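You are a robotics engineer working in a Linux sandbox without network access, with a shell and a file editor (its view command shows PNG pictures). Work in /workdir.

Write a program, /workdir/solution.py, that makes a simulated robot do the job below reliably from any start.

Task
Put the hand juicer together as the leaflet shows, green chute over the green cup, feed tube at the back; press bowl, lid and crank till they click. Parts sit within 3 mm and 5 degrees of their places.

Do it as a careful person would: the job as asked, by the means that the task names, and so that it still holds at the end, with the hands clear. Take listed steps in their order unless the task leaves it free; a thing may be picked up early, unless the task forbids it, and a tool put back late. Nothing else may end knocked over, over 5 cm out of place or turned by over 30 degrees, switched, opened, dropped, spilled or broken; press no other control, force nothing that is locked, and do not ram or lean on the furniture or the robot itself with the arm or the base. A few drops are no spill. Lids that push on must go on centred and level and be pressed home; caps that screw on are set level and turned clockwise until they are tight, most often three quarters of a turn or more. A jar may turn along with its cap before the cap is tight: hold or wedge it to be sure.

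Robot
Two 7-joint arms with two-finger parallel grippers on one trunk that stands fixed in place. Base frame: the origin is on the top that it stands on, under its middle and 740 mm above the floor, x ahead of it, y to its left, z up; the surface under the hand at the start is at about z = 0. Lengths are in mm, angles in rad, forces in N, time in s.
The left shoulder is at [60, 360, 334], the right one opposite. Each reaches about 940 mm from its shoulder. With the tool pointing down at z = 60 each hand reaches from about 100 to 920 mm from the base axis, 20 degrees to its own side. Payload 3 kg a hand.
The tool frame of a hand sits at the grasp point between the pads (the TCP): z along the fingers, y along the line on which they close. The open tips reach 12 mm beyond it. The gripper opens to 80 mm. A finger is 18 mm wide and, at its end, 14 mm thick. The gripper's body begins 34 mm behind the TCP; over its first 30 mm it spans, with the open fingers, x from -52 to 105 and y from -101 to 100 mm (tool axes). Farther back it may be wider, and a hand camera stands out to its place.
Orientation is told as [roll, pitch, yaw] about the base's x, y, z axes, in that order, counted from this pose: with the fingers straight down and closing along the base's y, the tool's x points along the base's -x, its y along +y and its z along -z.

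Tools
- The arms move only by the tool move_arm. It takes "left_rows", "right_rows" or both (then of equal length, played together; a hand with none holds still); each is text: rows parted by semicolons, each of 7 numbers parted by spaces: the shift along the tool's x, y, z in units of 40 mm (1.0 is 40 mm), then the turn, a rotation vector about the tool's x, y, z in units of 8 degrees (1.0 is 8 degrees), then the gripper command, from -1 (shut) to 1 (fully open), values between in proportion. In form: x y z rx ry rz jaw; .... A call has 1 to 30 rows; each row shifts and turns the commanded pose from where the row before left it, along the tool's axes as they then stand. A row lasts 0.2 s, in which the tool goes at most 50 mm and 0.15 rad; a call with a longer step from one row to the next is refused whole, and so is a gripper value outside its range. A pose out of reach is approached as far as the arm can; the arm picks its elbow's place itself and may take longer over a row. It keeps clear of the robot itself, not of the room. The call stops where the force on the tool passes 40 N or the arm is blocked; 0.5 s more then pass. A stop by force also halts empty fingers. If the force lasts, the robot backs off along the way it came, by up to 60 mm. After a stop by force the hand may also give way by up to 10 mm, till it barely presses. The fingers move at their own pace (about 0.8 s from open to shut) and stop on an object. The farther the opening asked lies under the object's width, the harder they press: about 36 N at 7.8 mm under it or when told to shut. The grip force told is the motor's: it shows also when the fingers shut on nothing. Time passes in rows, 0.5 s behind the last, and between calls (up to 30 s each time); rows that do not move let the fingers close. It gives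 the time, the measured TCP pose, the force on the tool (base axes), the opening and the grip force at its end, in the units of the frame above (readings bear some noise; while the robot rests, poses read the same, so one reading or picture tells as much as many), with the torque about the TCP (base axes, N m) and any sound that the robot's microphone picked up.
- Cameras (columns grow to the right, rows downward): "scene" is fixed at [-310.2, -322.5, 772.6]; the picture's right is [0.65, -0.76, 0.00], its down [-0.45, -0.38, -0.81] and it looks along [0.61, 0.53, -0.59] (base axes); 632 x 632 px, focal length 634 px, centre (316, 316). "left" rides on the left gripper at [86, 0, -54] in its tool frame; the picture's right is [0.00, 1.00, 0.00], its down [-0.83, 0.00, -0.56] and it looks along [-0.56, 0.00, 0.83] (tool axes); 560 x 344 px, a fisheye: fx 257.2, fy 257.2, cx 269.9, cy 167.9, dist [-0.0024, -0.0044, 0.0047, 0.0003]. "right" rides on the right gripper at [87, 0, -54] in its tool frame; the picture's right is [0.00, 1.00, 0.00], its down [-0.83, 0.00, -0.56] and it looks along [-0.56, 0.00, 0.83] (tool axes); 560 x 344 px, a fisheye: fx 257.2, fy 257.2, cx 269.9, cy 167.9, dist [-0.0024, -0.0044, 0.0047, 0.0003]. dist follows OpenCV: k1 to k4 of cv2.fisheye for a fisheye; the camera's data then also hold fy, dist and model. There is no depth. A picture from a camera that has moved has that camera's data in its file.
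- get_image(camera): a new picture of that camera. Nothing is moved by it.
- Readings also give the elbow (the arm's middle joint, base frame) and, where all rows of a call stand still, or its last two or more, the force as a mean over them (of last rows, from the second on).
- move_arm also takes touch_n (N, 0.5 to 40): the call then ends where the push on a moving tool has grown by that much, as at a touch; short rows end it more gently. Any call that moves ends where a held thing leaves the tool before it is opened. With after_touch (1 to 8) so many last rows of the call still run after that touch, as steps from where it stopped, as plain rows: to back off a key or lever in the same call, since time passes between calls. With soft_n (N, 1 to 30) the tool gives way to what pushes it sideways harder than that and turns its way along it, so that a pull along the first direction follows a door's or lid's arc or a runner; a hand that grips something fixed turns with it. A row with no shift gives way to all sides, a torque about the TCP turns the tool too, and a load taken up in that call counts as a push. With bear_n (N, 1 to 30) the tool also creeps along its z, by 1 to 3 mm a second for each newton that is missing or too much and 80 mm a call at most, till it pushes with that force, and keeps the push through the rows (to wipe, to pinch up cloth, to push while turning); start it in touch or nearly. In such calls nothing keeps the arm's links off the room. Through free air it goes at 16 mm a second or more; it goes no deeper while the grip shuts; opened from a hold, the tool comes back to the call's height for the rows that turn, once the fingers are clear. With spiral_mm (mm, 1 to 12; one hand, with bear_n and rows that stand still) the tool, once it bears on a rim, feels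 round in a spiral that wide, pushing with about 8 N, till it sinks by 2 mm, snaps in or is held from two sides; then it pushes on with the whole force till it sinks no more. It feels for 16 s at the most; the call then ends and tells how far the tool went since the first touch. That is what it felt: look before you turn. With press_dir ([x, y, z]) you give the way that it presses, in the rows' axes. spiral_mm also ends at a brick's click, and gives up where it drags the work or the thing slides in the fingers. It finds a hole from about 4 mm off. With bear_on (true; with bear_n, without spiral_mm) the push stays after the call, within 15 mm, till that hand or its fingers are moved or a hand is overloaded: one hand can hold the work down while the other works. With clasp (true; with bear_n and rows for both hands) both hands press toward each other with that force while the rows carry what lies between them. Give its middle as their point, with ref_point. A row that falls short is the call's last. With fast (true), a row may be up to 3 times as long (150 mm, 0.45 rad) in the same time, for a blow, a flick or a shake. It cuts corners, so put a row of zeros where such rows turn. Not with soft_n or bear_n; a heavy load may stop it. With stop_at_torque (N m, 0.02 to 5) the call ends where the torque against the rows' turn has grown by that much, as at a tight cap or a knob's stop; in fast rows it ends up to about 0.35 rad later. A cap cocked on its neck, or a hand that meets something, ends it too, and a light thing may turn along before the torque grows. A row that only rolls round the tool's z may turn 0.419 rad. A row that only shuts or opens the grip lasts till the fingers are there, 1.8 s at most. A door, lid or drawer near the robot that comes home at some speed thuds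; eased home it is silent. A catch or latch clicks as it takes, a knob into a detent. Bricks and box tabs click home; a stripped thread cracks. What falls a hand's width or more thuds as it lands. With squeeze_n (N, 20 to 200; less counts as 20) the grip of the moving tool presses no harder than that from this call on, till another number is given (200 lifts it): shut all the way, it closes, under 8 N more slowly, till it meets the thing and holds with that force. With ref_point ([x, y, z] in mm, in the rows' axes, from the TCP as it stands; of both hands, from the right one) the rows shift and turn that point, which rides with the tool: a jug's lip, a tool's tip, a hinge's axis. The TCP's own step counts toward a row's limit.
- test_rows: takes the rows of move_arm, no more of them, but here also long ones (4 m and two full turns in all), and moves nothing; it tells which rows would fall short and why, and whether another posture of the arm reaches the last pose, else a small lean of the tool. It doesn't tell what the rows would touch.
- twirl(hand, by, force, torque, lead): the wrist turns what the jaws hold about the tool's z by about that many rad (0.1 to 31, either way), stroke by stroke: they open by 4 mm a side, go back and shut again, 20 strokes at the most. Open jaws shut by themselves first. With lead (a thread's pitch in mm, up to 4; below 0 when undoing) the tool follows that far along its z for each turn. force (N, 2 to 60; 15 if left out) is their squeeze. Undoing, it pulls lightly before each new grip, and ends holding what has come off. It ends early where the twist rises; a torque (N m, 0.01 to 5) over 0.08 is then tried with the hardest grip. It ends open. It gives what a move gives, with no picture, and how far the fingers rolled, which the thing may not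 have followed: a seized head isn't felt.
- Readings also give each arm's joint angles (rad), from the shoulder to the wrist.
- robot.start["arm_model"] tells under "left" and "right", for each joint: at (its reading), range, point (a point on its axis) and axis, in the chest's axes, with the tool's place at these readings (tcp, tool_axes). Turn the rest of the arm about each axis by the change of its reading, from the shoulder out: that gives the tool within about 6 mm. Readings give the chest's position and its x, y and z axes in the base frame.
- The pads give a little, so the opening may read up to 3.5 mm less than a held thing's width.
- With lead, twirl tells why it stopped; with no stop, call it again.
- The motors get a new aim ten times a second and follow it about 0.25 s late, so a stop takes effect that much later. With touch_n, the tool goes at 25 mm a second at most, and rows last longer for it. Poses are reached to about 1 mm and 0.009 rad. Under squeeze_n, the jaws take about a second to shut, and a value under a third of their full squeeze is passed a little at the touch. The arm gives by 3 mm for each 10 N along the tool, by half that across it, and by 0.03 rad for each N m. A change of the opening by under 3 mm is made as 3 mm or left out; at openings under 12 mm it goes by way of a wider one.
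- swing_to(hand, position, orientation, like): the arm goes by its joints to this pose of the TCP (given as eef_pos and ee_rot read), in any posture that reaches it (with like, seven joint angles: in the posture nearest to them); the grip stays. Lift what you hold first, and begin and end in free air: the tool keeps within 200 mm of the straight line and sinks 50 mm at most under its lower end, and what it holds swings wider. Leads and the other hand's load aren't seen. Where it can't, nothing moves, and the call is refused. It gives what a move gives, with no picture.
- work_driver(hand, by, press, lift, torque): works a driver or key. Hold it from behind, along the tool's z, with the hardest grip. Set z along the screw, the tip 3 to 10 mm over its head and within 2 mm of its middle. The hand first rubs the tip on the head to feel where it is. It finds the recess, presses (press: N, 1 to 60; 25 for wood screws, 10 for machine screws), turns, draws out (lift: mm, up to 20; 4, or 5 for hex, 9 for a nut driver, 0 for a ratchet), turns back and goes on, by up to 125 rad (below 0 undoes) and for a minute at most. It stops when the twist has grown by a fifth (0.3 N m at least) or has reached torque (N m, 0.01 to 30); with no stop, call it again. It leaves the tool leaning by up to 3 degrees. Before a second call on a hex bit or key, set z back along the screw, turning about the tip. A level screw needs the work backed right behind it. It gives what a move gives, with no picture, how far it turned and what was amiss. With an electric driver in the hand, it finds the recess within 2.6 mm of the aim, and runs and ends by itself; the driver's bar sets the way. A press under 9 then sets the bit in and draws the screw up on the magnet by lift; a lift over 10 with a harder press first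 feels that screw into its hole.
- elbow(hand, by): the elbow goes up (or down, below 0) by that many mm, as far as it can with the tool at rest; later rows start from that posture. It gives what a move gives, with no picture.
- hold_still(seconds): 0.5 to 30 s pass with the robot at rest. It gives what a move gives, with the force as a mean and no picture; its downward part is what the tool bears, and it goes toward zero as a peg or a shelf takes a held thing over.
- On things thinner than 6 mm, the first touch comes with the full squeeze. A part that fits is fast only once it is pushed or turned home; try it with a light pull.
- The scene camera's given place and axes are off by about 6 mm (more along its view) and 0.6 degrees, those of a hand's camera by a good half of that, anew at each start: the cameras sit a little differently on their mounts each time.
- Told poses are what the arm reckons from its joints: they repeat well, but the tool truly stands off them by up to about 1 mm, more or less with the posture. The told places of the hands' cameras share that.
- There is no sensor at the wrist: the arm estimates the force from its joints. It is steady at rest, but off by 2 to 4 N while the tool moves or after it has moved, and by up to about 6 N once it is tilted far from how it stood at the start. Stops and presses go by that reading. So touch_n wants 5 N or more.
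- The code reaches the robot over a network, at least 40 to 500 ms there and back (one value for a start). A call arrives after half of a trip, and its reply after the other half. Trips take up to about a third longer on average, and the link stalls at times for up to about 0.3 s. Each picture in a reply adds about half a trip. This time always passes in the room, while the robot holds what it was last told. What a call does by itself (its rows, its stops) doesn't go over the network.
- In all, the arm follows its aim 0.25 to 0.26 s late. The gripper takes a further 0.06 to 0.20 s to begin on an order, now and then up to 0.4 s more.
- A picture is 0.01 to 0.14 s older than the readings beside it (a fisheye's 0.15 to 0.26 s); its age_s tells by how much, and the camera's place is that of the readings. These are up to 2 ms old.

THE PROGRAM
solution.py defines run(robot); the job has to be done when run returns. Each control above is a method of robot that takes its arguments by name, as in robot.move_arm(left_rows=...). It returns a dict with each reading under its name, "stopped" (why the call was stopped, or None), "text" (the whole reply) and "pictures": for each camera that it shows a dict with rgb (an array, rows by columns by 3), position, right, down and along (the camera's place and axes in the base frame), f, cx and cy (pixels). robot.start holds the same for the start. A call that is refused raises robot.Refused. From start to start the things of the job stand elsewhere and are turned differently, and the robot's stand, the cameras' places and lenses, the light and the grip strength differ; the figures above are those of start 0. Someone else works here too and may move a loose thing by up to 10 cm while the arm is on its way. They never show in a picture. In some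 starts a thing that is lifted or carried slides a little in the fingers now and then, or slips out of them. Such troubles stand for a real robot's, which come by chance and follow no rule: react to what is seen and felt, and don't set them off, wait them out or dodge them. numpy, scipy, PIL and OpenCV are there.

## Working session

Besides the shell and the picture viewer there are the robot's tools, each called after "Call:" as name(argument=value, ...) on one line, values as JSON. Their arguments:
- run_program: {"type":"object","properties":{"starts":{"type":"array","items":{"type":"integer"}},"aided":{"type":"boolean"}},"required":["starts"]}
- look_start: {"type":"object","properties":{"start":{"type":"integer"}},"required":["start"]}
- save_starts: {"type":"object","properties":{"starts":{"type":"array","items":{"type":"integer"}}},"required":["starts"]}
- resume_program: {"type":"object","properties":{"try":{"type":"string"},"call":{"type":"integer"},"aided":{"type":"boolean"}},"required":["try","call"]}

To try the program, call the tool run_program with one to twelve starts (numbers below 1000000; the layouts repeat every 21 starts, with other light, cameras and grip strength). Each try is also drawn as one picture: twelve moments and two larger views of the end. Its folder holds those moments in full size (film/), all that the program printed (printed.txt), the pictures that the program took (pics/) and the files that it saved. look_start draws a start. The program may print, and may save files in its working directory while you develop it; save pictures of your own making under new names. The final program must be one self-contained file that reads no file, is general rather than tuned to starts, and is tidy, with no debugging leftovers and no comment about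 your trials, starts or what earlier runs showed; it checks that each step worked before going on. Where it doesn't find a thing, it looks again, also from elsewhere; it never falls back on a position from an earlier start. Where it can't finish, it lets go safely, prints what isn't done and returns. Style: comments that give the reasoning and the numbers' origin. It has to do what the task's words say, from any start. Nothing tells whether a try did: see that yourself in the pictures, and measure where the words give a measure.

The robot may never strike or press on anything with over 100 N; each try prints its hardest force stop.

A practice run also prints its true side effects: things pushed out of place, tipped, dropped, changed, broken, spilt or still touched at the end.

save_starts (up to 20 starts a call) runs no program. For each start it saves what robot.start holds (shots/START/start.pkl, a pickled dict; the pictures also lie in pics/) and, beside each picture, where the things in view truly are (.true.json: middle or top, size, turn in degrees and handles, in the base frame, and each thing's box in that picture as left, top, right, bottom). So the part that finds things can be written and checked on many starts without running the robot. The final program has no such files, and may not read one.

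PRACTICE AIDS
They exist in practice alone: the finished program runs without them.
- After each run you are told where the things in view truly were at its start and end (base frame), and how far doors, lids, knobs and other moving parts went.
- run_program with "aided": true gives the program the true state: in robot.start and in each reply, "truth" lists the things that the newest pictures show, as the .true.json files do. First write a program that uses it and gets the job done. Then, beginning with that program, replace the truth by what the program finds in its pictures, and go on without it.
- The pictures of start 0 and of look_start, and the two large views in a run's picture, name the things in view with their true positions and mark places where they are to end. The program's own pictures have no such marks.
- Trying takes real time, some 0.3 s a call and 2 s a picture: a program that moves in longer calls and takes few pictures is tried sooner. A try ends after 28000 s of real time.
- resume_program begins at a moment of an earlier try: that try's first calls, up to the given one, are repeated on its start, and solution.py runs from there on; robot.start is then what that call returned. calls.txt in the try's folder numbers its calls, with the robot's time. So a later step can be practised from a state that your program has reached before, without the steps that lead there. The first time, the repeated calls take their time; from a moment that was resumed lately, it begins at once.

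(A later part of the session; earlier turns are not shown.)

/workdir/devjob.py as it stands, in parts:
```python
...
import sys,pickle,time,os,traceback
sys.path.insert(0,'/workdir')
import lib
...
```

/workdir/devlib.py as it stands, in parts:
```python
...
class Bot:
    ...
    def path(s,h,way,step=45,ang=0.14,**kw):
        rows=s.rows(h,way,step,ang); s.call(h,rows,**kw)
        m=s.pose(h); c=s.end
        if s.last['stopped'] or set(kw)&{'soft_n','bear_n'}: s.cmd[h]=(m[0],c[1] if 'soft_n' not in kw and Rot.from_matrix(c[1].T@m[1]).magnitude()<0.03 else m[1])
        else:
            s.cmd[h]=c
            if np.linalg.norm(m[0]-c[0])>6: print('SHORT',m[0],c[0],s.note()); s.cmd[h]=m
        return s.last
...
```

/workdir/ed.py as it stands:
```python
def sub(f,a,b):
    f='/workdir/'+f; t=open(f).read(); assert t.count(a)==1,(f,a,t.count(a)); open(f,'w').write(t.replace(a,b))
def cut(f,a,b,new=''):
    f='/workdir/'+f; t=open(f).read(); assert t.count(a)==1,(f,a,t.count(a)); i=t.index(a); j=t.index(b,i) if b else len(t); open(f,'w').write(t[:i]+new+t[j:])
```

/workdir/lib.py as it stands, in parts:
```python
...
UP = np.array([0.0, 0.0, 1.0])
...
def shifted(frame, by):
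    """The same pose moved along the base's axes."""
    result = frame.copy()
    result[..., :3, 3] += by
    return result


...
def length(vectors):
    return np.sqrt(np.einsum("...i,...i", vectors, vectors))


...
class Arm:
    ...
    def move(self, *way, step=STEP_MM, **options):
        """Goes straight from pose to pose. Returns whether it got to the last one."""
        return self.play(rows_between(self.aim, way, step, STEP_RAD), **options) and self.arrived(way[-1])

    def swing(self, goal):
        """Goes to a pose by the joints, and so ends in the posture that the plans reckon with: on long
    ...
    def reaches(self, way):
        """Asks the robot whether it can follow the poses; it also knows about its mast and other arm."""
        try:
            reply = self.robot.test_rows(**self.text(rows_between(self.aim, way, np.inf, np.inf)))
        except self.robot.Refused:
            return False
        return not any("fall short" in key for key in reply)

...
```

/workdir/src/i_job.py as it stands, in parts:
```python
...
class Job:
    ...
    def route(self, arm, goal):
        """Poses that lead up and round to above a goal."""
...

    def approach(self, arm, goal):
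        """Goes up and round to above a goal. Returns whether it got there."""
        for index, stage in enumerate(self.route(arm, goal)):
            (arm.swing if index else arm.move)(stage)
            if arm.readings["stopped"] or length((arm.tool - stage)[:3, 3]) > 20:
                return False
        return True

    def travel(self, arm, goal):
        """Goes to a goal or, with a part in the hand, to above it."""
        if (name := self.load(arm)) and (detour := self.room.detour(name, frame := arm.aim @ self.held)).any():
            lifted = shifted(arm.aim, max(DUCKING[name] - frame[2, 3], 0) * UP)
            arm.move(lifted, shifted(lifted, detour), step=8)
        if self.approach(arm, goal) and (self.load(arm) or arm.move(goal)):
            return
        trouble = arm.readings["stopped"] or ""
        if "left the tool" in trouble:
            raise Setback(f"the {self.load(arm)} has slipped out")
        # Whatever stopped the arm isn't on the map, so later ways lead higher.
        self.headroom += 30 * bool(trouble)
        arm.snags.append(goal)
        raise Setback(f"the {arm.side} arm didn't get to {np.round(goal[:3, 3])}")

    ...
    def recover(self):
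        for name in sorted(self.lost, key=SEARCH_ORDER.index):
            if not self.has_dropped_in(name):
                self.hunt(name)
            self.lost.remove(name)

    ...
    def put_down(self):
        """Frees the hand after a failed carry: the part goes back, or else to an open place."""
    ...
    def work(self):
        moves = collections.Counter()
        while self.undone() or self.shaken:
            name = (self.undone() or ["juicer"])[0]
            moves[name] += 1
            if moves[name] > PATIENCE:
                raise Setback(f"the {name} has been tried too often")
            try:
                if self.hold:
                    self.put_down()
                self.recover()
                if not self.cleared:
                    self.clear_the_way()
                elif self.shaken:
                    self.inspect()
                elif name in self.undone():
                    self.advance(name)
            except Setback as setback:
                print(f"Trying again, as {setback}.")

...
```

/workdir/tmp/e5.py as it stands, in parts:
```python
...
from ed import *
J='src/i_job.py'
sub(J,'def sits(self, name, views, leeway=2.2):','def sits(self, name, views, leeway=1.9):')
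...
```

```bash
cd /workdir && cat > tmp/e16.py <<'EOF'
import sys; sys.path.insert(0,'/workdir')
from ed import *
cut('src/i_job.py','    def approach(self, arm, goal):','    def travel(self','''    def climb(self, arm, goal):
        """Goes up to where the route to a goal begins, and returns that route."""
        way = self.route(arm, goal)
        if not (arm.move(way[0]) or arm.readings["stopped"]):
            # The mast or a shoulder is overhead, so the rest of the way up slants away from the robot.
            for slant in (shifted(way[0], (push, 0, 0)) for push in (40, 80, 140)):
                if arm.reaches([slant, shifted(slant, 40 * UP)]) and arm.move(slant):
                    arm.move((way := self.route(arm, goal))[0])
                    break
        return way

    def approach(self, arm, goal):
        """Goes up and round to above a goal. Returns whether it got there."""
        for index, stage in enumerate(self.climb(arm, goal)):
            if index:
                arm.swing(stage)
            if arm.readings["stopped"] or length((arm.tool - stage)[:3, 3]) > 20:
                return False
        return True

''')
sub('src/i_job.py','''                    self.put_down()
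                self.recover()
''','''                    self.put_down()
                self.climb(self.busy, self.busy.aim)
                self.recover()
''')
EOF
python3 tmp/e16.py && python3 build.py && cat devjob.py | head -150; sed -n 1,189p src/g_room.py
```

```text
"""dev wrapper: logs, saves views and state"""
import sys,pickle,time,os,traceback
sys.path.insert(0,'/workdir')
import lib
from lib import *
from data import NAMES
LOG=open('log.txt','a')
def log(*a): print(*a,file=LOG,flush=True)
f1=lambda a,n=1: ' '.join('%.*f'%(n,x) for x in np.ravel(a))
class Spy:
    def __init__(s,robot,n=0): s.r=robot; s.n=n; s.start=robot.start; s.Refused=robot.Refused; s.truth={NAMES.get(t['name'],t['name']):t for t in robot.start.get('truth') or []}; s.pics=0; s.swings=0; s.clock=0
    def __getattr__(s,k):
        if k.startswith('__'): raise AttributeError(k)
        def call(**kw):
            s.n+=1
            try: r=getattr(s.r,k)(**kw)
            except s.Refused as e:
                log('      REFUSED #%d'%s.n,k,f1(kw.get('position',[]),0),str(e)[:100]); raise
            s.clock=r.get('clock',s.clock)
            for t in r.get('truth') or []: s.truth[NAMES.get(t['name'],t['name'])]=t
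            if k=='move_arm':
                h='left' if 'left_rows' in kw else 'right'; o={a:b for a,b in kw.items() if not a.endswith('rows') and a!='press_dir'}
                if o or r['stopped'] or 'heard' in r or any('leant' in a or 'of reach' in a for a in r): log('      #%d t%.0f'%(s.n,s.clock),h[0],o,'pos',f1(r[h+'_eef_pos']),'F',f1(r[h+'_ft_force']),'w %.1f'%r[h+'_width'],(r['stopped'] or '').replace('the force on the tool changed by as much as was asked','TOUCH').split('; the comm')[0][:150],r.get('heard',''),[a for a in r if 'reach' in a or 'leant' in a or 'spiral' in a or 'sank' in a])
            if k=='swing_to':
                h=kw['hand']; q=np.array(r[h+'_joint angles']); dq=np.abs(q-kw['like']).max(); s.swings+=1
                if r['stopped'] or dq>0.35 or 'heard' in r: log('      #%d t%.0f swing'%(s.n,s.clock),h[0],f1(kw['position'],0),'dq %.2f'%dq,'w %.1f'%r[h+'_width'],(r['stopped'] or '')[:120],r.get('heard',''),'swung')
            if k=='test_rows' and any('fall short' in a for a in r): log('      #%d test:'%s.n,r['text'][:200].replace('\n',' / '))
            return r
        return call
def true_frame(spy,n):
    t=spy.truth.get(n)
    if not t: return None
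    s=SHAPES[n]; f=yawed(np.radians(t['yaw']),t['centre'])
    return shifted(f,-f[:3,:3]@(s.middle if n in('bowl','crank') else s.middle*(0,0,1)))
def err(spy,n,frame):
    T=true_frame(spy,n)
    if T is None: return ''
    if n=='crank' or tilt_of(frame)>0.3: return 'err '+f1(apply(frame,SHAPES[n].middle)-spy.truth[n]['centre'])
    return 'err '+f1((frame-T)[:3,3])+(' y%.1f'%np.degrees(wrap(yaw_of(frame)-yaw_of(T))) if n in CORES else '')
SPY=[None]; JOB=[None]; VIEWS=[]; LAST=[0,0]; DROP={}; KNOCK={}; FAKE={}
_look=Arm.look
def look(arm):
    v=_look(arm); k=len(VIEWS); v.id=k; VIEWS.append(1)
    pickle.dump(dict(picture={a:b for a,b in v.picture.items()},width=v.width,side=arm.side,fix=arm.mount.fix,cast=arm.mount.cast,told=arm.mount.told,things=dict(JOB[0].things),truth=dict(SPY[0].truth)),open('v%03d.pkl'%k,'wb'))
    return v
Arm.look=look
_Fit=Fit.__init__
def fit_init(s,views,shape,frame,sigmas,axes=None,others=(),carried=False):
    _Fit(s,views,shape,frame,sigmas,axes,others,carried)
    ax=frame if axes is None else axes; m=inverse(ax)@s.frame@inverse(frame)@ax; s.step=np.r_[m[:3,3],rotvec(m)]
    who=sys._getframe(1).f_code.co_name
    if who in('<listcomp>','<genexpr>'): who=sys._getframe(2).f_code.co_name
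    if who not in('sighting','fit_near') or sys._getframe(2).f_code.co_name=='locate_juicer' or sys._getframe(3).f_code.co_name=='locate_juicer': log('    fit',who,[getattr(v,'id','') for v in views],'score %.2f shown %.2f'%(s.score,s.shown),'step',f1(s.step[:3]),'/',f1(np.degrees(s.step[3:])))
Fit.__init__=fit_init
_sight=lib.sighting
def sight(views,name,frame,*a,**k):
    f=_sight(views,name,frame,*a,**k); LAST[1]=f.score if f.merit>LAST[0] else LAST[1]; LAST[0]=max(LAST[0],f.merit)
    who=sys._getframe(1).f_code.co_name
    if len(views)<4 and who not in('find','<listcomp>') and (who!='mind_neighbours' or f.merit<0.2): log('    sight',sys._getframe(1).f_code.co_name,name,[v.id for v in views],'merit %.2f score %.2f'%(f.merit,f.score),'at',f1(f.frame[:3,3]),'step',f1(f.step[:3]),err(SPY[0],name,f.frame))
    return f
lib.sighting=sight
class DevJob(Job):
    def save(s,tag):
        spy=SPY[0]
        for a in s.arms: a.robot=None
        R=s.arms[0].readings; R.pop('pictures',None)
        pl=s.room.places; s.room.places=None; s.held=None
        pickle.dump((s,spy.n,spy.truth),open('state_%s.pkl'%tag.replace(' ','_'),'wb')); s.room.places=pl
        for a in s.arms: a.robot=spy
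    def begin(s):
        super().begin()
        for n in SHAPES: log('  found',n,f1(s.things[n][:3,3],0),err(SPY[0],n,s.things[n]))
    def clear_the_way(s):
        log('== clear call %d t%.0f real %.0f'%(SPY[0].n,SPY[0].clock,time.time()-T0)); s.save('clear%d'%SPY[0].n); return super().clear_the_way()
    def find(s,name,views,places,*a):
        t=time.time(); LAST[0]=0; r=super().find(name,views,places,*a)
        if len(views)<16 or len(VIEWS)>18: log('  refind',name,[v.id for v in views][-2:],r,*([f1(s.things[name][:3,3],0),'tilt %.1f'%tilt_of(s.things[name]),err(SPY[0],name,s.things[name]),'m%.2f/%.2f'%tuple(LAST)] if r else []),'%.0fs'%(time.time()-t))
        LAST[0]=0
        return r
    def put(s,last):
        if DROP.get(last.name) and last.spot.is_seat:
            a=last.arm; turn,h=DROP[last.name].pop(0); log('  DROPPING',last.name)
            a.move(shifted(a.aim,h*UP)); a.move(a.aim@pose(turn=turn)); a.grip(80); a.play([[0]*6]*5); a.grip(0)
            raise Setback('dropped on purpose')
        return super().put(last)
    def advance(s,name,*a):
        if name in KNOCK and name not in s.seated: s.knock(*KNOCK.pop(name))
        if name not in s.seated:
            log('== %s call %d t%.0f real %.0f'%(name,SPY[0].n,SPY[0].clock,time.time()-T0)); s.save(name+'' if not os.path.exists('state_%s.pkl'%name.replace(' ','_')) else name+str(SPY[0].n))
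        return super().advance(name,*a)
    def knock(s,name,dist,z):
        """pushes a seated part sideways with shut fingers"""
        log('  KNOCKING',name); S=s.things['stand']; best=None
        for a in s.arms:
            for sgn in (1,-1):
                for yaw in (0,np.pi):
                    x=SEATS[name][0]*1.12; T=[S@tool_at((x,sgn*y,z),yaw+(0 if x>0 else np.pi),p) for p in [-0.8 if yaw else 0.8] for y in (55,41-dist)]
                    c=effort(s.room,s.room.widened(s.room.heights()),a,np.array(T[:1]),0)[0]
                    if best is None or c<best[0]: best=(c,a,T)
        c,a,T=best; log('   knock cost',c)
        if c<np.inf: s.use(a); a.opening=0; s.travel(a,T[0]); a.move(T[1],step=10); a.move(T[0]); a.move(shifted(a.aim,100*UP))
    def inspect(s):
        log('== inspect call %d t%.0f real %.0f'%(SPY[0].n,SPY[0].clock,time.time()-T0)); s.save('inspect%d'%SPY[0].n); return super().inspect()
    def plan(s,*a,**k):
        t=time.time(); c=super().plan(*a,**k)
        if c:
            n=c.first.name; g=GRIPS[n]+FALLEN_GRIPS.get(n,[])
            log('  plan',n,c.first.arm.side,'grip',(str(g.index(c.first.grip))+'relay'*bool(c.passed)) if c.first.grip in g else 'press','cost %.1f'%c.cost,'lean',f1([tilt_of(h.tool@FINGERS_DOWN) for h in (c.first,c.last)],2),'to',f1(c.last.spot.frame[:3,3],0))
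        else: log('  no plan')
        return c
    def in_hand(s):
        v=super().in_hand(); log('    held',err(SPY[0],s.hold.name,v.tool@s.held),'stand',err(SPY[0],'stand',s.things['stand'])); return v
    def unpeg(s,before):
        log('  unpeg tilt %.3f blue %.3f'%(np.arcsin(s.things['crank'][2,0]),before.share_of('blue'))); return super().unpeg(before)
    def sits(s,name,*a,**k):
        if FAKE.get(name): FAKE[name]-=1; log('  FAKE not sitting',name,super().sits(name,*a,**k)); s.seated.pop(name,None); return False
        try:
            r=super().sits(name,*a,**k)
            if not r: log('  !! NOT SITTING')
            return r
        finally:
            A,B=true_frame(SPY[0],'stand'),true_frame(SPY[0],name)
            if A is not None and B is not None: m=inverse(A@pose(SEATS[name]))@B; log('    TRUE miss',f1(m[:3,3]),'y%.1f'%np.degrees(yaw_of(m)) if name in CORES else '','stand',err(SPY[0],'stand',s.things['stand']))
_si=Setback.__init__
def si(s,*a): Exception.__init__(s,*a); log('  !!',*a)
Setback.__init__=si
T0=time.time()
def patch(job):
    for k in ('lost','trusted'): job.__dict__.setdefault(k,set())
    for a in job.arms: a.__dict__.setdefault('clicked',False)
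    job.__dict__.setdefault('refuted',[]); job.__dict__.setdefault('headroom',12.0)
    job.__dict__.setdefault('tumbled',{'crank'}); job.__dict__.setdefault('hold',None); job.__dict__.setdefault('shaken',False); job.__dict__.setdefault('cleared',False); job.__dict__.setdefault('strayed',np.eye(4))
    for a in job.arms: a.mount.__dict__.setdefault('cast',np.zeros(3,np.float32))
    job.room.__dict__.setdefault('mats',np.zeros(Room.SIZE,bool))
def run(robot,state=None,clear=False,drop=None,knock=None,fake=None):
    FAKE.update(fake or {}); DROP.update(drop or {}); KNOCK.update(knock or {})
    spy=SPY[0]=Spy(robot)
    if state:
        job,spy.n,truth=pickle.load(open(state,'rb')); spy.truth={**truth,**spy.truth}; JOB[0]=job
        job.room.places=Room([]).places
        for a in job.arms:
            a.robot=spy; a.readings.update(robot.start); a.aim=a.tool; a.snags=getattr(a,'snags',[])
        job.begin=lambda:None
        if 'state_clear' not in state or 'clear_cup' in state and not clear: job.cleared=True
        patch(job)
        if isinstance(job.seated,list): job.seated={n:pose(SEATS[n]) for n in job.seated}
        DevJob.save=lambda s,t:None
    else: job=JOB[0]=DevJob(spy)
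    lib.Job=lambda robot:job
    try: lib.run(spy)
# ---------------------------------------------------------------------------------------------
# The room

# The wall behind the leaflets is too bare to be matched in pictures; it stands this far ahead.
BACK_WALL = 745.0
# The heights of the leaflets, which are the tallest things on the bench, of the auger, which is the
# tallest loose part, and of the draining board.
TALLEST, TALLEST_PART, BOARD = 270.0, 95.0, 11.0


def depth_points(first, second):
    """Points on everything that two views, one beside the other, both show within 560 mm."""
    eye, across = first.camera[:3, 3], second.camera[:3, 3] - first.camera[:3, 3]
    along = unit(np.cross(across, first.camera[:3, 1]))
    axes = np.array([unit(across), np.cross(along, unit(across)), along])
    focal, columns, rows = 240, np.arange(-470, 370), np.arange(-190, 190)
    rays = np.dstack([*np.meshgrid(columns / focal, rows / focal), np.ones((len(rows), len(columns)))]) @ axes
    pixels = [view.project(view.camera[:3, 3] + rays) for view in (first, second)]
    matcher = cv2.StereoSGBM_create(0, 112, 5, 600, 3600, 1, 31, 12, 150, 1, cv2.STEREO_SGBM_MODE_HH)
    shifts = matcher.compute(*(np.uint8(sample(view.smooth, at)) for view, at in zip((first, second), pixels))) / 16
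    points = eye + rays * (focal * length(across) / np.maximum(shifts, 1))[..., None]
    sound = (length(points - eye) < 560) & first.frames(pixels[0], 6)
    for view in (first, second):
        sound[sound] = ~view.behind_hand(points[sound], 5)
    return points[ndimage.binary_erosion(sound, iterations=2)]


class Room:
    """A map of heights over the bench: the juicer's parts from their shapes, all else from stereo pictures."""

    CELL, CORNER, SIZE = 2.0, np.array([-200, -620]), (520, 820)
    # mm by which the map is widened. The first is for the fingers, the second for the rest of the arm;
    # coming within the others only counts against a pose.
    MARGINS = (2, 4, 10, 20)

    def __init__(self, feet):
        self.feet = feet
        self.things = {}
        self.clouds = {name: shape.cloud(2.5) for name, shape in SHAPES.items()}
        self.places = lattice(*(self.CORNER[k] + self.CELL * (np.arange(self.SIZE[k]) + 0.5) for k in (0, 1)), [0])
        self.places = self.places.reshape(*self.SIZE, 3)
        # Till it has been seen, all of the bench counts as taken.
        self.fixed = np.full(self.SIZE, TALLEST, np.float32)
        self.bare = self.covered = self.mats = np.zeros(self.SIZE, bool)

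    def cells(self, points):
        return tuple(np.clip((points[..., k] - self.CORNER[k]) / self.CELL, 0, self.SIZE[k] - 1).astype(int)
                     for k in (0, 1))

    def tops(self, points, blank=0.0):
        """The highest of the points in each cell."""
        heights = np.full(self.SIZE, blank, np.float32)
        np.maximum.at(heights, self.cells(points), points[:, 2])
        return heights

    def footprint(self, names, margin):
        """The cells within margin of some things."""
        covered = np.zeros(self.SIZE, np.uint8)
        for name in names:
            covered[self.cells(apply(self.things[name], self.clouds[name]))] = 1
        filled = ndimage.binary_fill_holes(cv2.dilate(covered, disc(1)))
        return cv2.dilate(np.uint8(filled), disc(int(margin / self.CELL))) > 0

    def warmth(self, view):
        """log(red / blue) of each cell as a view shows it."""
        pixels = view.project(self.places + BOARD * UP)
        return np.where(view.frames(pixels, 10), sample(view.tones[..., 1] - view.tones[..., 2], pixels), np.nan)

    def learn_ground(self, views):
        """Tells flat things by their colour, counted from that of the wood round the stand: the other
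        kits' grey mats are bluer by about 0.45, the draining board by 0.9."""
        warmth = np.array([self.warmth(view) for view in views])
        warmth -= np.nanmedian(warmth[:, length(self.places - self.things["stand"][:3, 3]) < 300])
        self.bare = ndimage.binary_closing((np.abs(warmth) < 0.22).sum(0) > 2, iterations=2)
        wood = self.places[self.bare & (length(self.places - self.things["stand"][:3, 3]) < 300)][::10]
        for mount in {view.mount for view in views}:
            tones = [sample(view.tones, view.project(wood[view.shows(wood)])) for view in views if view.mount is mount]
            mount.cast[1:] = (np.median(np.vstack(tones), 0) - WOOD)[1:]
        # The board is over 60 mm wide and the mats over 110 mm; no part hides that much wood but the stand.
        others = np.uint8(~self.bare & ~self.footprint(["stand"], 14))
        self.covered, self.mats = (cv2.morphologyEx(others, cv2.MORPH_OPEN, disc(size)) > 0 for size in (7, 23))

    def homeliness(self, point):
        """How likely a place is for a part of this kit: they lie round their stand, and neither on a mat
        nor on the robot."""
        apart = length(point - self.things["stand"][:3, 3]) if "stand" in self.things else 0
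        return (1 - 0.6 * self.mats[self.cells(point)]) * (1 - 0.8 * (self.gaps(point) < 0)) / (1 + (apart / 650) ** 6)

    def learn_heights(self, views):
        """Maps all but the juicer's parts and the arms from views that come in pairs."""
        clouds = [depth_points(*pair) for pair in zip(views[::2], views[1::2])]
        maps = np.sort([cv2.dilate(self.tops(cloud[cloud[:, 2] < 330], -1000), disc(2)) for cloud in clouds], 0)
        # A false match makes a speck in mid air, which no second pair bears out.
        heights = np.where(maps[-2] > -1000, maps[-2], maps[-1])
        # Where only one pair has sight, a tall patch has to cover 8 square cm (200 cells) to be believed.
        patches = ndimage.label(heights > 100)[0]
        heights[np.bincount(patches.ravel(), np.where(maps[-2] > -1000, 200, 1).ravel())[patches] < 200] = -1000
        unseen = heights == -1000
        # Matching smears a thing over its surroundings, the lower the farther out.
        heights[self.footprint(self.things, 12) | self.footprint(self.things, 32) & (heights < 42)] = 0
        for foot in self.feet:
            heights[length(self.places - foot) < 140] = 0
        # Of the mast, only its foot and bracket belong on the map.
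        heights = np.where(self.places[..., 0] < 120, np.minimum(heights, 135), heights)
        # What is hidden is taken to be like its surroundings, and behind a leaflet as tall as its top.
        # Nothing under 30 mm (15 cells) wide is a leaflet.
        heights = heights[tuple(ndimage.distance_transform_edt(heights == -1000, return_indices=True)[1])]
        behind = np.maximum.accumulate((heights > 100) & (self.places[..., 0] > 500))
        behind = ndimage.binary_opening(behind, np.ones((1, 15)))
        heights = np.maximum(heights, np.maximum.accumulate(behind * np.where(unseen, TALLEST, heights)))
        # Matching errs by up to 20 mm on bare wood, by up to 45 mm in specks of a few square cm (60 cells),
        # and by any amount in smaller ones.
        patches, count = ndimage.label(heights > 24)
        sizes, peaks = np.bincount(patches.ravel()), ndimage.maximum(heights, patches, range(count + 1))
        is_speck = (sizes < 60) & (peaks < 45) | (sizes < 25) & (peaks < TALLEST_PART)
        flat = BOARD * (self.covered & ~self.footprint(self.things.keys() - {"ring", "washer", "crank"}, 14))
        # Matching also blunts thin tops by about 10 mm.
        self.fixed = np.where((patches > 0) & ~is_speck[patches], heights + 10, flat).astype(np.float32)

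    def buried(self, name, frame):
        """The share of a part that would lie inside what is on the map, deeper than the map errs."""
        points = apply(frame, self.clouds[name][::5])
        return (self.fixed[self.cells(points)] > points[:, 2] + 15).mean()

    def is_alone(self, name):
        """Whether nothing else comes within 10 mm of a part."""
        return not self.heights(without=name)[self.footprint([name], 10)].any()

    def detour(self, name, frame):
        """The shift that takes a cup or the sieve out from under the outlets, once the bowl is on the stand."""
        apart = (frame - self.things["bowl"])[:3, 3]
        if name not in UNGUIDED or apart[2] > -10:
            return np.zeros(3)
        # The chute is 74 mm long, and the sieve 57 mm wide.
        return unit(apart * (1, 1, 0)) * max(110 - length(apart[:2]), 0)

    def doubt_round(self, name):
        """Wipes what is low off the map round a part. It may be the part's own smear, and a hand that
        meets something there stops at the touch."""
        smear = self.footprint([name], 45) & (self.fixed < TALLEST_PART + 10)
        self.fixed[smear] = BOARD * self.covered[smear]

    def heights(self, without=None, things=None):
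        clouds = [apply(frame, self.clouds[name]) for name, frame in (things or self.things).items() if name != without]
        return np.maximum(self.fixed, self.tops(np.vstack([*clouds, np.empty((0, 3))])))

    def open_places(self, name, count):
        """Places on the bare table, well apart, with the most room for a thing and for the hand round it."""
        free = self.bare & (self.heights(without=name) == 0) & (self.places[..., 0] > 120)
        for foot in self.feet:
            free &= length(self.places - foot) > 230
        room = ndimage.distance_transform_edt(free) * self.CELL
        places, room = self.places[room > SHAPES[name].reach + 5], room[room > SHAPES[name].reach + 5]
        merits = np.minimum(room, 110) - 0.15 * length(places - self.things["stand"][:3, 3])
        return places[distinct(places, merits, count, 90)]

    def widened(self, heights):
        return [cv2.dilate(heights, disc(int(margin / self.CELL))) for margin in self.MARGINS]

    def depth(self, tops, points):
        """By how much each set of points has to rise to lie above a map."""
        return np.maximum(tops[self.cells(points)] - points[..., 2], 0).max(-1)

    def gaps(self, points):
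        """How far points stay outside the room that the robot keeps free round its arms' feet, waists and
        shoulders and round its mast."""
        girth = np.interp(points[..., 2], (130, 150, 220, 260), (98, 72, 72, 100))
        from_feet = [length(points[..., :2] - foot[:2]) - girth for foot in self.feet]
        return np.min([*from_feet, length(points[..., :2]) - 35], 0)

    def crowding(self, maps, fingers, body):
        """For many sets of points on the fingers and on the rest of the arm: how cramped they are,
        and infinity where they can't come straight down to their place."""
        points = np.concatenate([fingers, body], 1)
        cells, heights = self.cells(points), points[..., 2]
        is_body, is_hand = (np.arange(points.shape[1]) >= fingers.shape[1],
                            np.arange(points.shape[1]) < fingers.shape[1] + len(BODY))
        below = [widened[cells] for widened in maps]
        gaps = np.minimum(self.gaps(points), BACK_WALL - points[..., 0])
        # The robot swings its forearm clear of itself where it can, and is asked about that later.
        blocked = is_hand & (gaps < -8) | (points[..., 0] > BACK_WALL)
        blocked |= heights < np.where(is_body, below[1] + 3, below[0] - 2 * (below[0] == BOARD))
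        cost = 0
        for margin, tops in zip(self.MARGINS[1:], below[1:]):
            close = (tops > 0) & (heights < tops + margin / 2) | (gaps < margin) | is_body & (heights < margin)
            cost = cost + np.sqrt(close.sum(1)) * 0.5 / margin
        return np.where(blocked.any(1), np.inf, cost)
```

```bash
cd /workdir && cat > solution.py <<'EOF'
import sys; sys.path.insert(0,'/workdir')
import devjob
def run(robot): devjob.run(robot,'/workdir/runs/047_start231/state_cage.pkl')
EOF
```

```text
(no output)
```

Call:
resume_program(try="047_start231", call=322, aided=true)

```text
start 231: the program ran to its end; ended at 1044 s after 410 calls; force stops 0; side effects: none; picture: runs/048_start231/film.png
truly, at the start (base frame, mm): juicer stand middle [348.0, 175.0, 58.0], turned -90.0 degrees; clear juice cup middle [305.0, -2.0, 26.0], turned -87.0 degrees; green pulp cup middle [560.0, -84.0, 26.0], turned -16.0 degrees; pip sieve middle [117.0, 126.0, 9.0], turned 28.0 degrees; orange sealing ring middle [478.0, 215.0, 20.0], turned -90.0 degrees; green wiper cage middle [215.0, 345.0, 26.0], turned 159.0 degrees; steel strainer middle [148.0, 245.0, 31.0], turned 5.0 degrees; brown auger middle [205.0, 27.0, 48.0], turned 101.0 degrees; white thrust washer middle [478.0, 140.0, 20.0], turned -90.0 degrees; green pusher middle [361.0, -93.0, 16.0], turned -68.0 degrees; juicing bowl middle [523.0, 485.0, 23.0], turned -97.0 degrees; juicer lid middle [375.0, 440.0, 26.0], turned -115.0 degrees; crank middle [431.0, 99.0, 14.0], turned -70.0 degrees; leaflet middle [642.0, 175.0, 133.0], turned -90.0 degrees; swan-neck spout middle [426.0, 688.0, 79.0], turned -90.0 degrees; black cartridge middle [441.0, 610.0, 44.0], turned -90.0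 degrees
truly, at the end (base frame, mm): juicer stand middle [346.0, 214.0, 58.0], turned -110.0 degrees; clear juice cup middle [376.0, 295.0, 38.0], turned 14.0 degrees; green pulp cup middle [317.0, 132.0, 38.0], turned -36.0 degrees; pip sieve middle [376.0, 295.0, 63.0], turned 68.0 degrees; green wiper cage middle [345.0, 214.0, 116.0], turned -122.0 degrees; steel strainer middle [346.0, 214.0, 121.0], turned 106.0 degrees; brown auger middle [346.0, 214.0, 146.0], turned 124.0 degrees; green pusher middle [372.0, 205.0, 176.0], turned 2.0 degrees; juicing bowl middle [346.0, 212.0, 109.0], turned -110.0 degrees; juicer lid middle [346.0, 214.0, 152.0], turned -110.0 degrees; crank middle [331.0, 176.0, 204.0], turned -111.0 degrees; leaflet middle [642.0, -450.0, 133.0], turned -90.0 degrees; swivel spout middle [473.0, -489.0, 45.0], turned 180.0 degrees
Trying again, as the auger has slipped out.
Trying again, as the lid has slipped out.
```

```bash
cd /workdir && python3 sm.py 48; python3 sm.py 47 | cut -c1-1500 | grep -v 231
```

```text
048_start231: | cage#323 t t t R 0.6/0.6 {REFUSED #340 swing_to 223 379 147 } <#350 3.7   ['right hand out of reach,']> t SLID[2](0.28>0.68 #1) | straine#366 t t t R 0.5/0.6 | auger#407 R 0.0/0.0 <#422 0.0 stopped (right hand): the held thing left the tool; the commanded pose is now the measured one thud swung> !!the auger has slipped out {refind auger [11, 12] True 235 73 -0 tilt 0.0 err 0.5 -1.5 -1.0 m0.53/0.74 13s} | inspect#436 | auger#460 R 0.0/0.0 | washer#487 R 0.0/0.0 SLID[24](0.49>0.67 #1) | lid#513 L 0.3/0.3 <#531 0.0 stopped in row 4 (left hand): the held thing left the tool  []> !!the lid has slipped out {refind lid [28, 29] True 406 411 2 tilt 0.0 err -1.9 -0.9 1.5 y1.1 m0.50/0.63 21s} | inspect#547 fit_[32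,0.47 sits[32,0.49 | lid#574 R 0.3/0.3 m0.31(v34) m0.28(v35) fit_[37]0.49 snap | pusher#613 R 0.0/0.0 | crank#640 L2relay 0.1/0.1 hand[48]0.45 HERR[1.6, 3.6, 1.2] SLID[49](0.31>0.54 #2) snap | inspect#706 {end t1044 real 862 swings 83}
047_start223: | clear#82 | clear c#82 R 0.3/0.3 | green c#108 R 0.0/0.0 | sieve#135 R 0.6/0.6 | ring#162 R 0.0/0.0 | inspect#189 | bowl#211 R 0.0/0.0 snap | cage#258 R 0.0/0.0 | straine#287 R 0.0/0.0 | auger#314 R 0.0/0.0 | washer#338 R 0.0/0.0 SLID[63](0.46>0.64 #1) | lid#366 R 0.0/0.0 snap | pusher#404 t t L 0.6/0.6 !!NOT SITTING !!the pusher doesn't seem to sit in its place | pusher#502 | crank#518 L4relay 0.1/0.0 !!the crank lies otherwise than it seemed | crank#535 L5relay 0.3/0.0 !!the crank lies otherwise than it seemed | crank#553 R5relay 0.1/0.5 snap | inspect#624 {end t1024 real 1698 swings 136}
047_start227: <#32 80.0   swung> | clear#83 | clear c#83 R 0.0/0.0 | green c#111 L 0.3/0.3 | sieve#143 L 0.3/0.3 | ring#169 R 0.0/0.0 <#197 62.7 stopped in row 1 (right hand): FORCE 40 N   []> | inspect#200 | bowl#220 L 0.0/0.0 !!the bowl lies otherwise than it seemed | bowl#235 L 0.0/0.0 snap | cage#278 t*4 R 0.0/0.0 {REFUSED #289 swing_to 217 286 149 } <#294 19.6   ['right hand out of reach,']> !!the hand didn't get down to the cage | cage#294 t*5 R 0.6/0.6 SLID[53](0.21>0.50 #1) HERR[-4.1, 1.2, -0.0] | straine#331 R 0.0/0.0 <#346 47.4 stopped in row 4 (right hand): the held thing left the tool thud []> !!the strainer has slipped out {refind strainer [57, 58] False 21s} <#390 80.0   swung> {refind strainer [75, 76] True 207 140 -0 tilt 0.0 err -1.0 0.2 -0.9 m0.29/0.41 77s} | inspect#441 | straine#463 R 0.3/0.3 | auger#492 R 0.3/0.3 m0.35(v86) | washer#518 R 0.0/0.0 | lid#541 R 0.0/0.0 snap | pusher#580 R 0.0/0.0 | crank#608 L2relay 0.1/0.1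 hand[109]0.48 hand[110]0.49 snap | inspect#673 fit_[113,0.42 {end t879 real 1715 swings 126}
047_start228: <#32 79.9   swung> | clear#83 [crank to 583 351 2]L7 0.1/0.0 SLID[21](0.36>0.55 #1) | clear c#122 L 0.3/0.3 | green c#149 R 0.3/0.3 | sieve#179 R 0.0/0.0 | ring#207 R 0.0/0.0 SLID[41](0.59>0.69 #1) | inspect#232 | bowl#252 R 0.0/0.0 snap | cage#289 t*7 R 0.6/0.6 SLID[55](0.28>0.52 #1) | straine#330 R 0.3/0.3 | auger#372 L 0.0/0.0 m0.33(v62) m0.34(v63) | washer#404 L 0.0/0.0 SLID[69](0.22>0.65 #1) | lid#428 R 0.0/0.0 snap | pusher#474 R 0.0/0.0 | crank#503 R1 0.3/0.1 hand[85]0.45 MISS[1.0, -0.8, -0.5, 3.0] snap | inspect#542 {end t903 real 1668 swings 110}
047_start229: | clear#82 | clear c#82 R 0.0/0.0 | green c#110 R 0.3/0.3 MISS[2.0, -1.0, 0.1] | sieve#138 R 0.0/0.0 | ring#165 R 0.0/0.0 | inspect#189 MISS[2.0, -1.0, 0.1] | bowl#210 R 0.0/0.0 snap | cage#246 R 0.0/0.0 | straine#269 t t R 0.3/0.3 {REFUSED #276 swing_to 283 412 158 } | auger#299 R 0.3/0.3 m0.30(v55) | washer#335 R 0.0/0.0 | lid#361 R 0.3/0.3 {REFUSED #366 swing_to 225 322 210 } <#376 35.6   ['right hand out of reach,']> !!NOT SITTING !!the lid doesn't seem to sit in its place | lid#393 snap | pusher#413 R 0.3/0.3 | crank#441 L2relay 0.2/0.1 hand[82]0.46 HERR[-1.8, -1.3, 3.7] <#480 21.4 stopped in row 6 (left hand): the arm was blocked (hand on something outside)  ['the left wrist leant on something, up to 23 N']> SLID[83](0.25>0.52 #2) SLID[84](0.45>0.58 #1) HERR[3.0, 0.2, 3.6] HERR[3.3, 0.0, 3.6] HERR[3.8, -0.3, 4.5] HERR[2.9, -0.2, 3.6] HERR[3.3, 0.2, 4.1] MISS[1.9, -0.3, -0.5, -1.0] snap | inspect#543 fit_[95,0.49 MISS[2.0, -1.0, 0.1] {end t750 real 1532 swings 87}
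047_start230: <#8 80.0   swung> <#32 80.0   swung> | clear#83 | clear c#83 R 0.3/0.3 | green c#108 R 0.3/0.3 | sieve#133 R 0.6/0.6 | ring#159 R 0.0/0.0 SLID[35](0.58>0.67 #1) | inspect#186 | bowl#207 R 0.0/0.0 snap | cage#243 R 0.0/0.0 | straine#266 R 0.0/0.0 | auger#292 R 0.3/0.3 | washer#318 R 0.0/0.0 SLID[63](0.54>0.69 #1) | lid#344 R 0.0/0.0 snap | pusher#382 R 0.0/0.0 | crank#408 L4relay 0.3/0.0 snap | inspect#472 {end t587 real 1352 swings 85}
047_start232: | clear#82 [crank to 227 -60 7]L2 0.1/0.1 hand[21]0.46 hand[22]0.43 | clear c#119 R 0.3/0.3 | green c#149 R 0.3/0.3 <#163 35.6 stopped (right hand): the held thing left the tool; the commanded pose is now the measured one thud swung> !!the green cup has slipped out {refind green cup [31, 32] True 271 -54 24 tilt 1.5 err -0.5 0.1 -0.9 m0.58/0.74 22s} | inspect#177 | green c#190 L2relay 0.4/0.0 mauge0.07(v36) !!the auger isn't where it was {refind auger [37, 38] True 404 13 -0 tilt 0.0 err -0.9 1.3 -1.0 m0.40/0.62 1s} | green c#218 L3relay 0.1/0.3 !!NOT SITTING MISS[2.3, -0.7, 0.1] !!the green cup doesn't seem to sit in its place | green c#272 !!NOT SITTING MISS[2.3, -0.7, 0.1] R 0.0/0.0 | sieve#309 R 0.6/0.6 | ring#342 R 0.0/0.0 | inspect#369 {REFUSED #388 swing_to 241 201 170 } | bowl#391 R 0.0/0.0 snap | cage#425 R 0.3/0.3 <#443 0.0 stopped (right hand): the held thing left the tool; the commanded pose is now the measured one thud swung> !!the cage has slipped out {refind cage [74, 75] True 268 276 37 tilt 1.6 err -0.6 -0.3 -0.8 m0.45/0.59 20s} | inspect#457 | cage#480 R2relay 0.1/0.3 hand[83]0.31 HERR[-5.1, -5.7, 0.2] <#517 68.4 stopped in row 8 (right hand): the arm was blocked (hand on something outside)  ['the right wrist leant on something, up to 36 N']> SLID[84](0.40>0.66 #1) | straine#533 R 0.0/0.0 | auger#565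 R 0.0/0.0 | washer#591 R 0.0/0.0 | lid#619 R 0.0/0.0 {REFUSED #624 swing_to 29 177 181 } snap | pusher#659 R 0.3/0.3 | crank#685 L2relay 0.2/0.1 h
047_start233: | clear#83 | clear c#83 R 0.3/0.3 | green c#108 R 0.3/0.3 | sieve#134 R 0.0/0.0 | ring#163 R 0.0/0.0 | inspect#189 | bowl#209 R 0.0/0.0 snap | cage#243 R 0.0/0.0 | straine#269 R 0.3/0.3 | auger#306 R 0.6/0.6 | washer#329 L 0.0/0.0 | lid#360 R 0.0/0.0 snap | pusher#404 R 0.0/0.0 | crank#432 R4relay 0.1/0.0 snap | inspect#501 {end t642 real 1401 swings 106}
```

```bash
cd /workdir && echo 227; grep -n -B14 -A6 "#197" runs/047_start227/log.txt | cut -c1-230; echo 229; grep -B22 -A30 "#480 " runs/047_start229/log.txt | cut -c1-260;  echo 232; grep -B22 -A14 "#517 " runs/047_start232/log.txt | cut -c1-260
```

```text
227
79-      #182 t225 r {'touch_n': 6.0} pos 478.3 114.7 68.3 F 0.2 0.0 1.4 w 62.7   []
80-    sight confirm ring [33, 34] merit 0.48 score 0.78 at 477.0 114.7 18.2 step -0.3 -0.1 0.5 err -1.0 -0.3 0.1
81-      #185 t228 r {'touch_n': 6.0} pos 477.0 114.4 27.4 F -1.3 -0.4 -0.3 w 62.7   []
82-      #186 t230 r {'squeeze_n': 20} pos 476.9 114.3 27.3 F -1.1 -0.6 0.1 w 46.9   []
83-    fit in_hand [35] score 0.62 shown 0.84 step 0.3 -0.2 1.4 / -0.0 -1.1 -0.0
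84-    fit in_hand [35] score 0.65 shown 0.84 step 0.2 -0.2 1.5 / -1.0 -1.4 -0.0
85-    held err -0.1 -0.4 0.5 stand err 0.8 -0.4 0.2 y0.4
86-    fit fit_near [35] score 0.62 shown 0.67 step -0.5 -1.2 -0.4 / 0.0 -0.1 -0.3
87-    fit in_hand [36] score 0.67 shown 0.84 step -0.1 -0.1 0.1 / -0.0 -0.3 -0.0
88-    fit in_hand [36] score 0.68 shown 0.84 step 0.2 -0.1 -0.1 / -0.5 -0.7 -0.0
89-    held err -1.1 -0.2 0.6 stand err -0.3 0.2 -0.4 y0.1
90-    fit fit_near [36] score 0.64 shown 0.63 step -0.2 -0.1 -0.5 / -0.0 -0.1 -0.1
91-      #195 t239 r {'touch_n': 14} pos 346.4 111.9 96.5 F 1.1 -1.0 -0.4 w 46.6   []
92-      #196 t240 r {'touch_n': 14} pos 346.5 111.9 94.1 F -0.1 -1.0 2.7 w 46.6   []
93:      #197 t241 r {} pos 346.3 112.0 94.1 F 0.3 1.4 0.7 w 62.7 stopped in row 1 (right hand): the force on the tool passed its limit at 40 N (the readings are from after the stop)  []
94-    fit fit_near [37] score 0.67 shown 0.88 step -0.1 0.0 -0.4 / 0.0 0.0 0.1
95-    fit sits [37] score 0.81 shown 0.78 step 0.3 0.1 0.4 / 0.2 -0.2 -0.0
96-    TRUE miss 0.0 0.0 0.1  stand err -0.4 0.5 -0.4 y0.1
97-== inspect call 200 t242 real 931
98-    fit fit_near [38, 39] score 0.62 shown 0.99 step -1.0 0.2 -0.7 / 0.0 0.1 0.0
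99-    fit fit_near [38, 39] score 0.62 shown 0.89 step -0.0 -0.0 -0.8 / 0.0 0.1 -0.0
229
      #436 t558 r {'touch_n': 6.0} pos 384.2 201.5 204.1 F 0.5 0.1 -0.4 w 35.0   []
      #437 t559 r {'touch_n': 6.0} pos 384.1 201.3 194.3 F -0.7 -0.1 0.1 w 35.0 stopped in row 1 (right hand): TOUCH  []
    fit fit_near [78] score 0.51 shown 0.91 step -0.2 0.1 0.2 / -0.2 0.1 0.0
    fit sits [78] score 0.61 shown 0.92 step 0.1 0.7 -0.5 / -0.4 -0.1 -0.0
    TRUE miss 1.0 0.7 -0.8  stand err -0.6 0.2 0.2 y-0.1
== crank call 441 t562 real 1299
  plan crank left grip 2relay cost 4.0 lean 0.22 0.15 to 358 202 176
    sight confirm crank [79, 80] merit 0.38 score 0.46 at 171.0 -155.2 7.7 step -1.2 -0.2 0.4 err 0.3 -0.1 0.6
      #458 t588 l {'touch_n': 6.0} pos 165.1 -117.3 54.6 F -2.8 2.1 -2.5 w 21.7   []
    sight confirm crank [79, 80, 81] merit 0.37 score 0.46 at 171.0 -155.5 7.2 step 0.6 0.4 -0.2 err 0.6 -0.3 -0.0
      #461 t592 l {'touch_n': 6.0} pos 165.9 -117.4 14.9 F -1.5 -0.1 -1.0 w 21.7   []
      #462 t593 l {'touch_n': 6.0} pos 165.8 -117.4 15.0 F -1.6 -0.2 -1.0 w 21.7   []
      #463 t595 l {'squeeze_n': 200} pos 165.8 -117.3 14.9 F -1.6 -0.1 -1.0 w 6.2   []
    fit in_hand [82] score 0.46 shown 0.69 step -0.3 0.3 -0.2 / 0.0 -1.5 -0.0
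    fit in_hand [82] score 0.48 shown 0.69 step -0.3 0.3 -0.3 / -0.0 -2.2 0.1
    fit in_hand [82] score 0.46 shown 0.79 step 3.2 -0.3 -8.7 / -0.0 -5.2 -0.0
    fit in_hand [82] score 0.34 shown 0.69 step -1.8 0.3 0.1 / -0.0 13.4 0.0
    fit in_hand [82] score 0.38 shown 0.63 step -6.0 -0.2 -0.7 / -0.0 -8.0 -0.1
    fit in_hand [82] score 0.35 shown 0.74 step -0.3 0.3 -6.0 / -0.0 18.7 0.2
    held err -1.8 -1.3 3.7 stand err -0.6 0.2 0.2 y-0.1
      #477 t619 r {'touch_n': 6.0} pos 425.8 36.8 419.6 F 0.0 0.2 -0.8 w 37.8   []
      #478 t620 r {'squeeze_n': 200} pos 426.0 35.8 418.9 F 0.2 -2.1 -0.4 w 20.8   []
      #480 t624 l {} pos 466.7 120.0 416.7 F 0.2 -3.3 1.8 w 21.4 stopped in row 6 (left hand): the arm was blocked (hand on something outside)  ['the left wrist leant on something, up to 23 N']
    fit in_hand [83] score 0.25 shown 0.84 step -0.3 0.3 -0.9 / 0.0 -0.3 0.8
    fit in_hand [83] score 0.51 shown 0.83 step -2.7 0.1 -0.7 / 0.0 7.0 1.5
    fit in_hand [83] score 0.52 shown 0.83 step -2.1 0.3 -0.7 / 0.0 -5.5 1.4
    fit in_hand [83] score 0.50 shown 0.83 step -3.2 0.1 -1.2 / 0.0 19.0 1.6
    fit in_hand [83] score 0.47 shown 0.83 step -2.1 0.4 1.6 / 0.0 -14.7 1.3
    fit in_hand [83] score 0.28 shown 0.80 step -4.2 0.1 -5.9 / 0.0 -11.1 1.1
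    held err 1.7 0.2 2.1 stand err -0.6 0.2 0.2 y-0.1
    fit fit_near [83] score 0.61 shown 0.97 step -0.4 3.1 -0.7 / 0.2 -0.1 0.1
      #492 t644 r {'touch_n': 6.0} pos 356.5 126.3 249.0 F -0.3 0.4 -0.8 w 21.1 stopped in row 7 (right hand): TOUCH  []
    fit in_hand [84] score 0.45 shown 0.83 step -0.2 -0.0 1.2 / -0.1 0.1 1.1
    fit in_hand [84] score 0.58 shown 0.87 step -4.5 -0.3 2.5 / -0.0 -9.3 0.7
    fit in_hand [84] score 0.45 shown 0.87 step -3.3 -0.0 8.2 / -0.0 -8.6 1.2
    fit in_hand [84] score 0.57 shown 0.87 step -4.7 -0.3 2.6 / -0.0 4.8 0.7
    fit in_hand [84] score 0.34 shown 0.84 step 0.2 0.3 5.0 / 0.0 -13.9 3.3
    fit in_hand [84] score 0.52 shown 0.91 step -6.2 -0.2 2.6 / -0.0 15.3 0.8
    held err 3.1 0.1 3.4 stand err 2.5 0.5 -0.7 y0.0
    fit fit_near [84] score 0.60 shown 1.00 step -0.0 -0.4 -0.5 / 0.1 -0.1 0.1
      #497 t650 r {'touch_n': 6.0} pos 350.6 125.8 246.2 F 1.8 -0.8 -0.2 w 20.8 stopped in row 6 (right hand): TOUCH  []
    fit in_hand [85] score 0.55 shown 0.87 step 0.1 -0.1 -0.3 / -0.0 0.2 -0.0
    fit in_hand [85] score 0.55 shown 0.87 step 0.4 -0.1 -0.5 / -0.0 0.5 0.0
    fit in_hand [85] score 0.51 shown 0.84 step 2.5 0.3 1.4 / 0.0 1.3 0.7
    fit in_hand [85] score 0.55 shown 0.87 step 0.2 -0.1 -0.5 / -0.0 14.3 -0.1
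    fit in_hand [85] score 0.51 shown 0.84 step 2.6 0.4 1.3 / 0.0 -12.6 0.7
    fit in_hand [85] score 0.44 shown 0.96 step -7.3 0.0 -0.2 / 0.0 -3.3 -0.7
    held err 3.0 0.2 3.6 stand err 2.1 0.6 -0.5 y0.1
    fit fit_near [85] score 0.61 shown 0.97 step -0.1 0.5 -0.4 / 0.2 -0.1 -0.0
      #502 t655 r {'touch_n': 6.0} pos 353.7 126.5 247.8 F 0.5 0.6 -0.7 w 21.1 stopped in row 6 (right hand): TOUCH  []
    fit in_hand [86] score 0.55 shown 0.87 step 0.1 -0.0 -0.0 / -0.0 -0.2 0.0
    fit in_hand [86] score 0.55 shown 0.87 step 0.1 -0.0 -0.0 / -0.0 -0.4 -0.0
    fit in_hand [86] score 0.51 shown 0.83 step 2.6 0.4 1.7 / 0.0 0.8 0.8
232
    fit fit_near [78, 79] score 0.63 shown 0.88 step 1.2 0.2 0.2 / -0.0 -0.1 -0.1
    fit fit_near [78, 79] score 0.63 shown 0.75 step -0.1 0.0 0.2 / -0.0 -0.0 -0.1
    fit sits [78, 79] score 0.72 shown 0.93 step -0.2 -1.0 -0.2 / 0.1 -0.0 0.0
    TRUE miss 0.6 -0.6 0.1  stand err 0.6 -0.5 0.2 y-0.3
== cage call 480 t680 real 1444
  plan cage right grip 2relay cost 4.2 lean 0.08 0.30 to 274 116 90
    sight confirm cage [80, 81] merit 0.41 score 0.56 at 267.9 276.3 38.1 step 0.2 0.2 0.3 err -0.4 -0.1 0.1
      #497 t707 r {'touch_n': 6.0} pos 253.6 254.9 113.8 F -1.0 0.2 0.9 w 67.9   []
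    sight confirm cage [80, 81, 82] merit 0.40 score 0.54 at 267.7 276.2 38.1 step -0.1 -0.1 0.2 err -0.5 -0.2 -0.0
      #500 t712 r {'touch_n': 6.0} pos 253.4 254.8 74.0 F -0.9 -0.5 -0.2 w 67.9   []
      #501 t714 r {'squeeze_n': 20} pos 253.9 254.6 74.1 F -0.1 -0.5 -0.1 w 51.7   []
    fit in_hand [83] score 0.31 shown 0.95 step -1.5 1.0 1.0 / -0.3 0.0 -0.2
    fit in_hand [83] score 0.38 shown 0.95 step -2.2 1.5 2.3 / -0.4 2.3 -0.1
    fit in_hand [83] score 0.38 shown 0.95 step -2.3 1.5 2.4 / -0.4 -0.9 0.0
    fit in_hand [83] score 0.37 shown 0.95 step -2.2 1.5 2.2 / -0.4 3.4 -0.0
    fit in_hand [83] score 0.38 shown 0.95 step -2.3 1.5 2.5 / -0.4 -0.5 -0.1
    fit in_hand [83] score 0.36 shown 0.95 step -2.1 1.4 2.1 / -0.4 4.6 -0.0
    fit in_hand [83] score 0.38 shown 0.95 step -2.2 1.5 2.6 / -0.4 -2.1 -0.2
    fit in_hand [83] score 0.34 shown 0.95 step -2.1 1.4 2.0 / -0.4 5.6 -0.0
    held err -5.1 -5.7 0.2 stand err 0.6 -0.5 0.2 y-0.3
      #514 t739 l {'touch_n': 6.0} pos 356.5 -68.9 430.1 F -0.2 1.4 0.5 w 19.4   []
      #515 t740 l {'squeeze_n': 200} pos 357.1 -67.1 429.7 F -1.0 6.4 0.3 w 3.2   []
      #517 t745 r {} pos 473.5 -109.7 379.0 F -1.9 2.4 0.4 w 68.4 stopped in row 8 (right hand): the arm was blocked (hand on something outside)  ['the right wrist leant on something, up to 36 N']
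    fit in_hand [84] score 0.40 shown 0.76 step -1.2 -0.3 -0.6 / 0.1 -0.2 -0.1
    fit in_hand [84] score 0.66 shown 0.75 step -1.7 -0.2 1.0 / -1.6 -2.0 -0.0
    held err -1.0 -1.8 -0.3 stand err 0.6 -0.5 0.2 y-0.3
    fit fit_near [84] score 0.65 shown 0.90 step -1.6 0.3 0.0 / -0.0 0.1 0.1
      #528 t762 l {'touch_n': 6.0} pos 307.0 125.4 181.4 F -0.7 0.6 1.9 w 2.9   []
      #529 t765 l {'touch_n': 6.0} pos 306.7 125.0 146.7 F -0.6 0.7 1.3 w 2.9 stopped in row 1 (left hand): TOUCH  []
    fit fit_near [85] score 0.65 shown 0.93 step -0.3 0.0 -0.3 / -0.0 0.1 -0.0
    fit sits [85] score 0.72 shown 0.79 step -0.7 -0.3 0.5 / 0.2 0.0 0.0
    TRUE miss -0.1 -1.0 0.0  stand err -1.2 -0.3 -0.3 y-0.2
== strainer call 533 t768 real 1540
  plan strainer right grip 0 cost 1.9 lean 0.00 0.00 to 272 116 90
    sight confirm strainer [86] merit 0.44 score 0.73 at 346.6 285.0 -0.7 step 0.8 1.5 -0.4 err 0.6 1.0 -1.1
      #547 t791 r {'touch_n': 6.0} pos 345.5 285.0 105.5 F -0.9 -1.3 1.3 w 73.4   []
    sight confirm strainer [86, 87] merit 0.46 score 0.73 at 346.5 284.9 0.0 step -0.2 -0.1 0.7 err 0.5 0.9 -0.4
```

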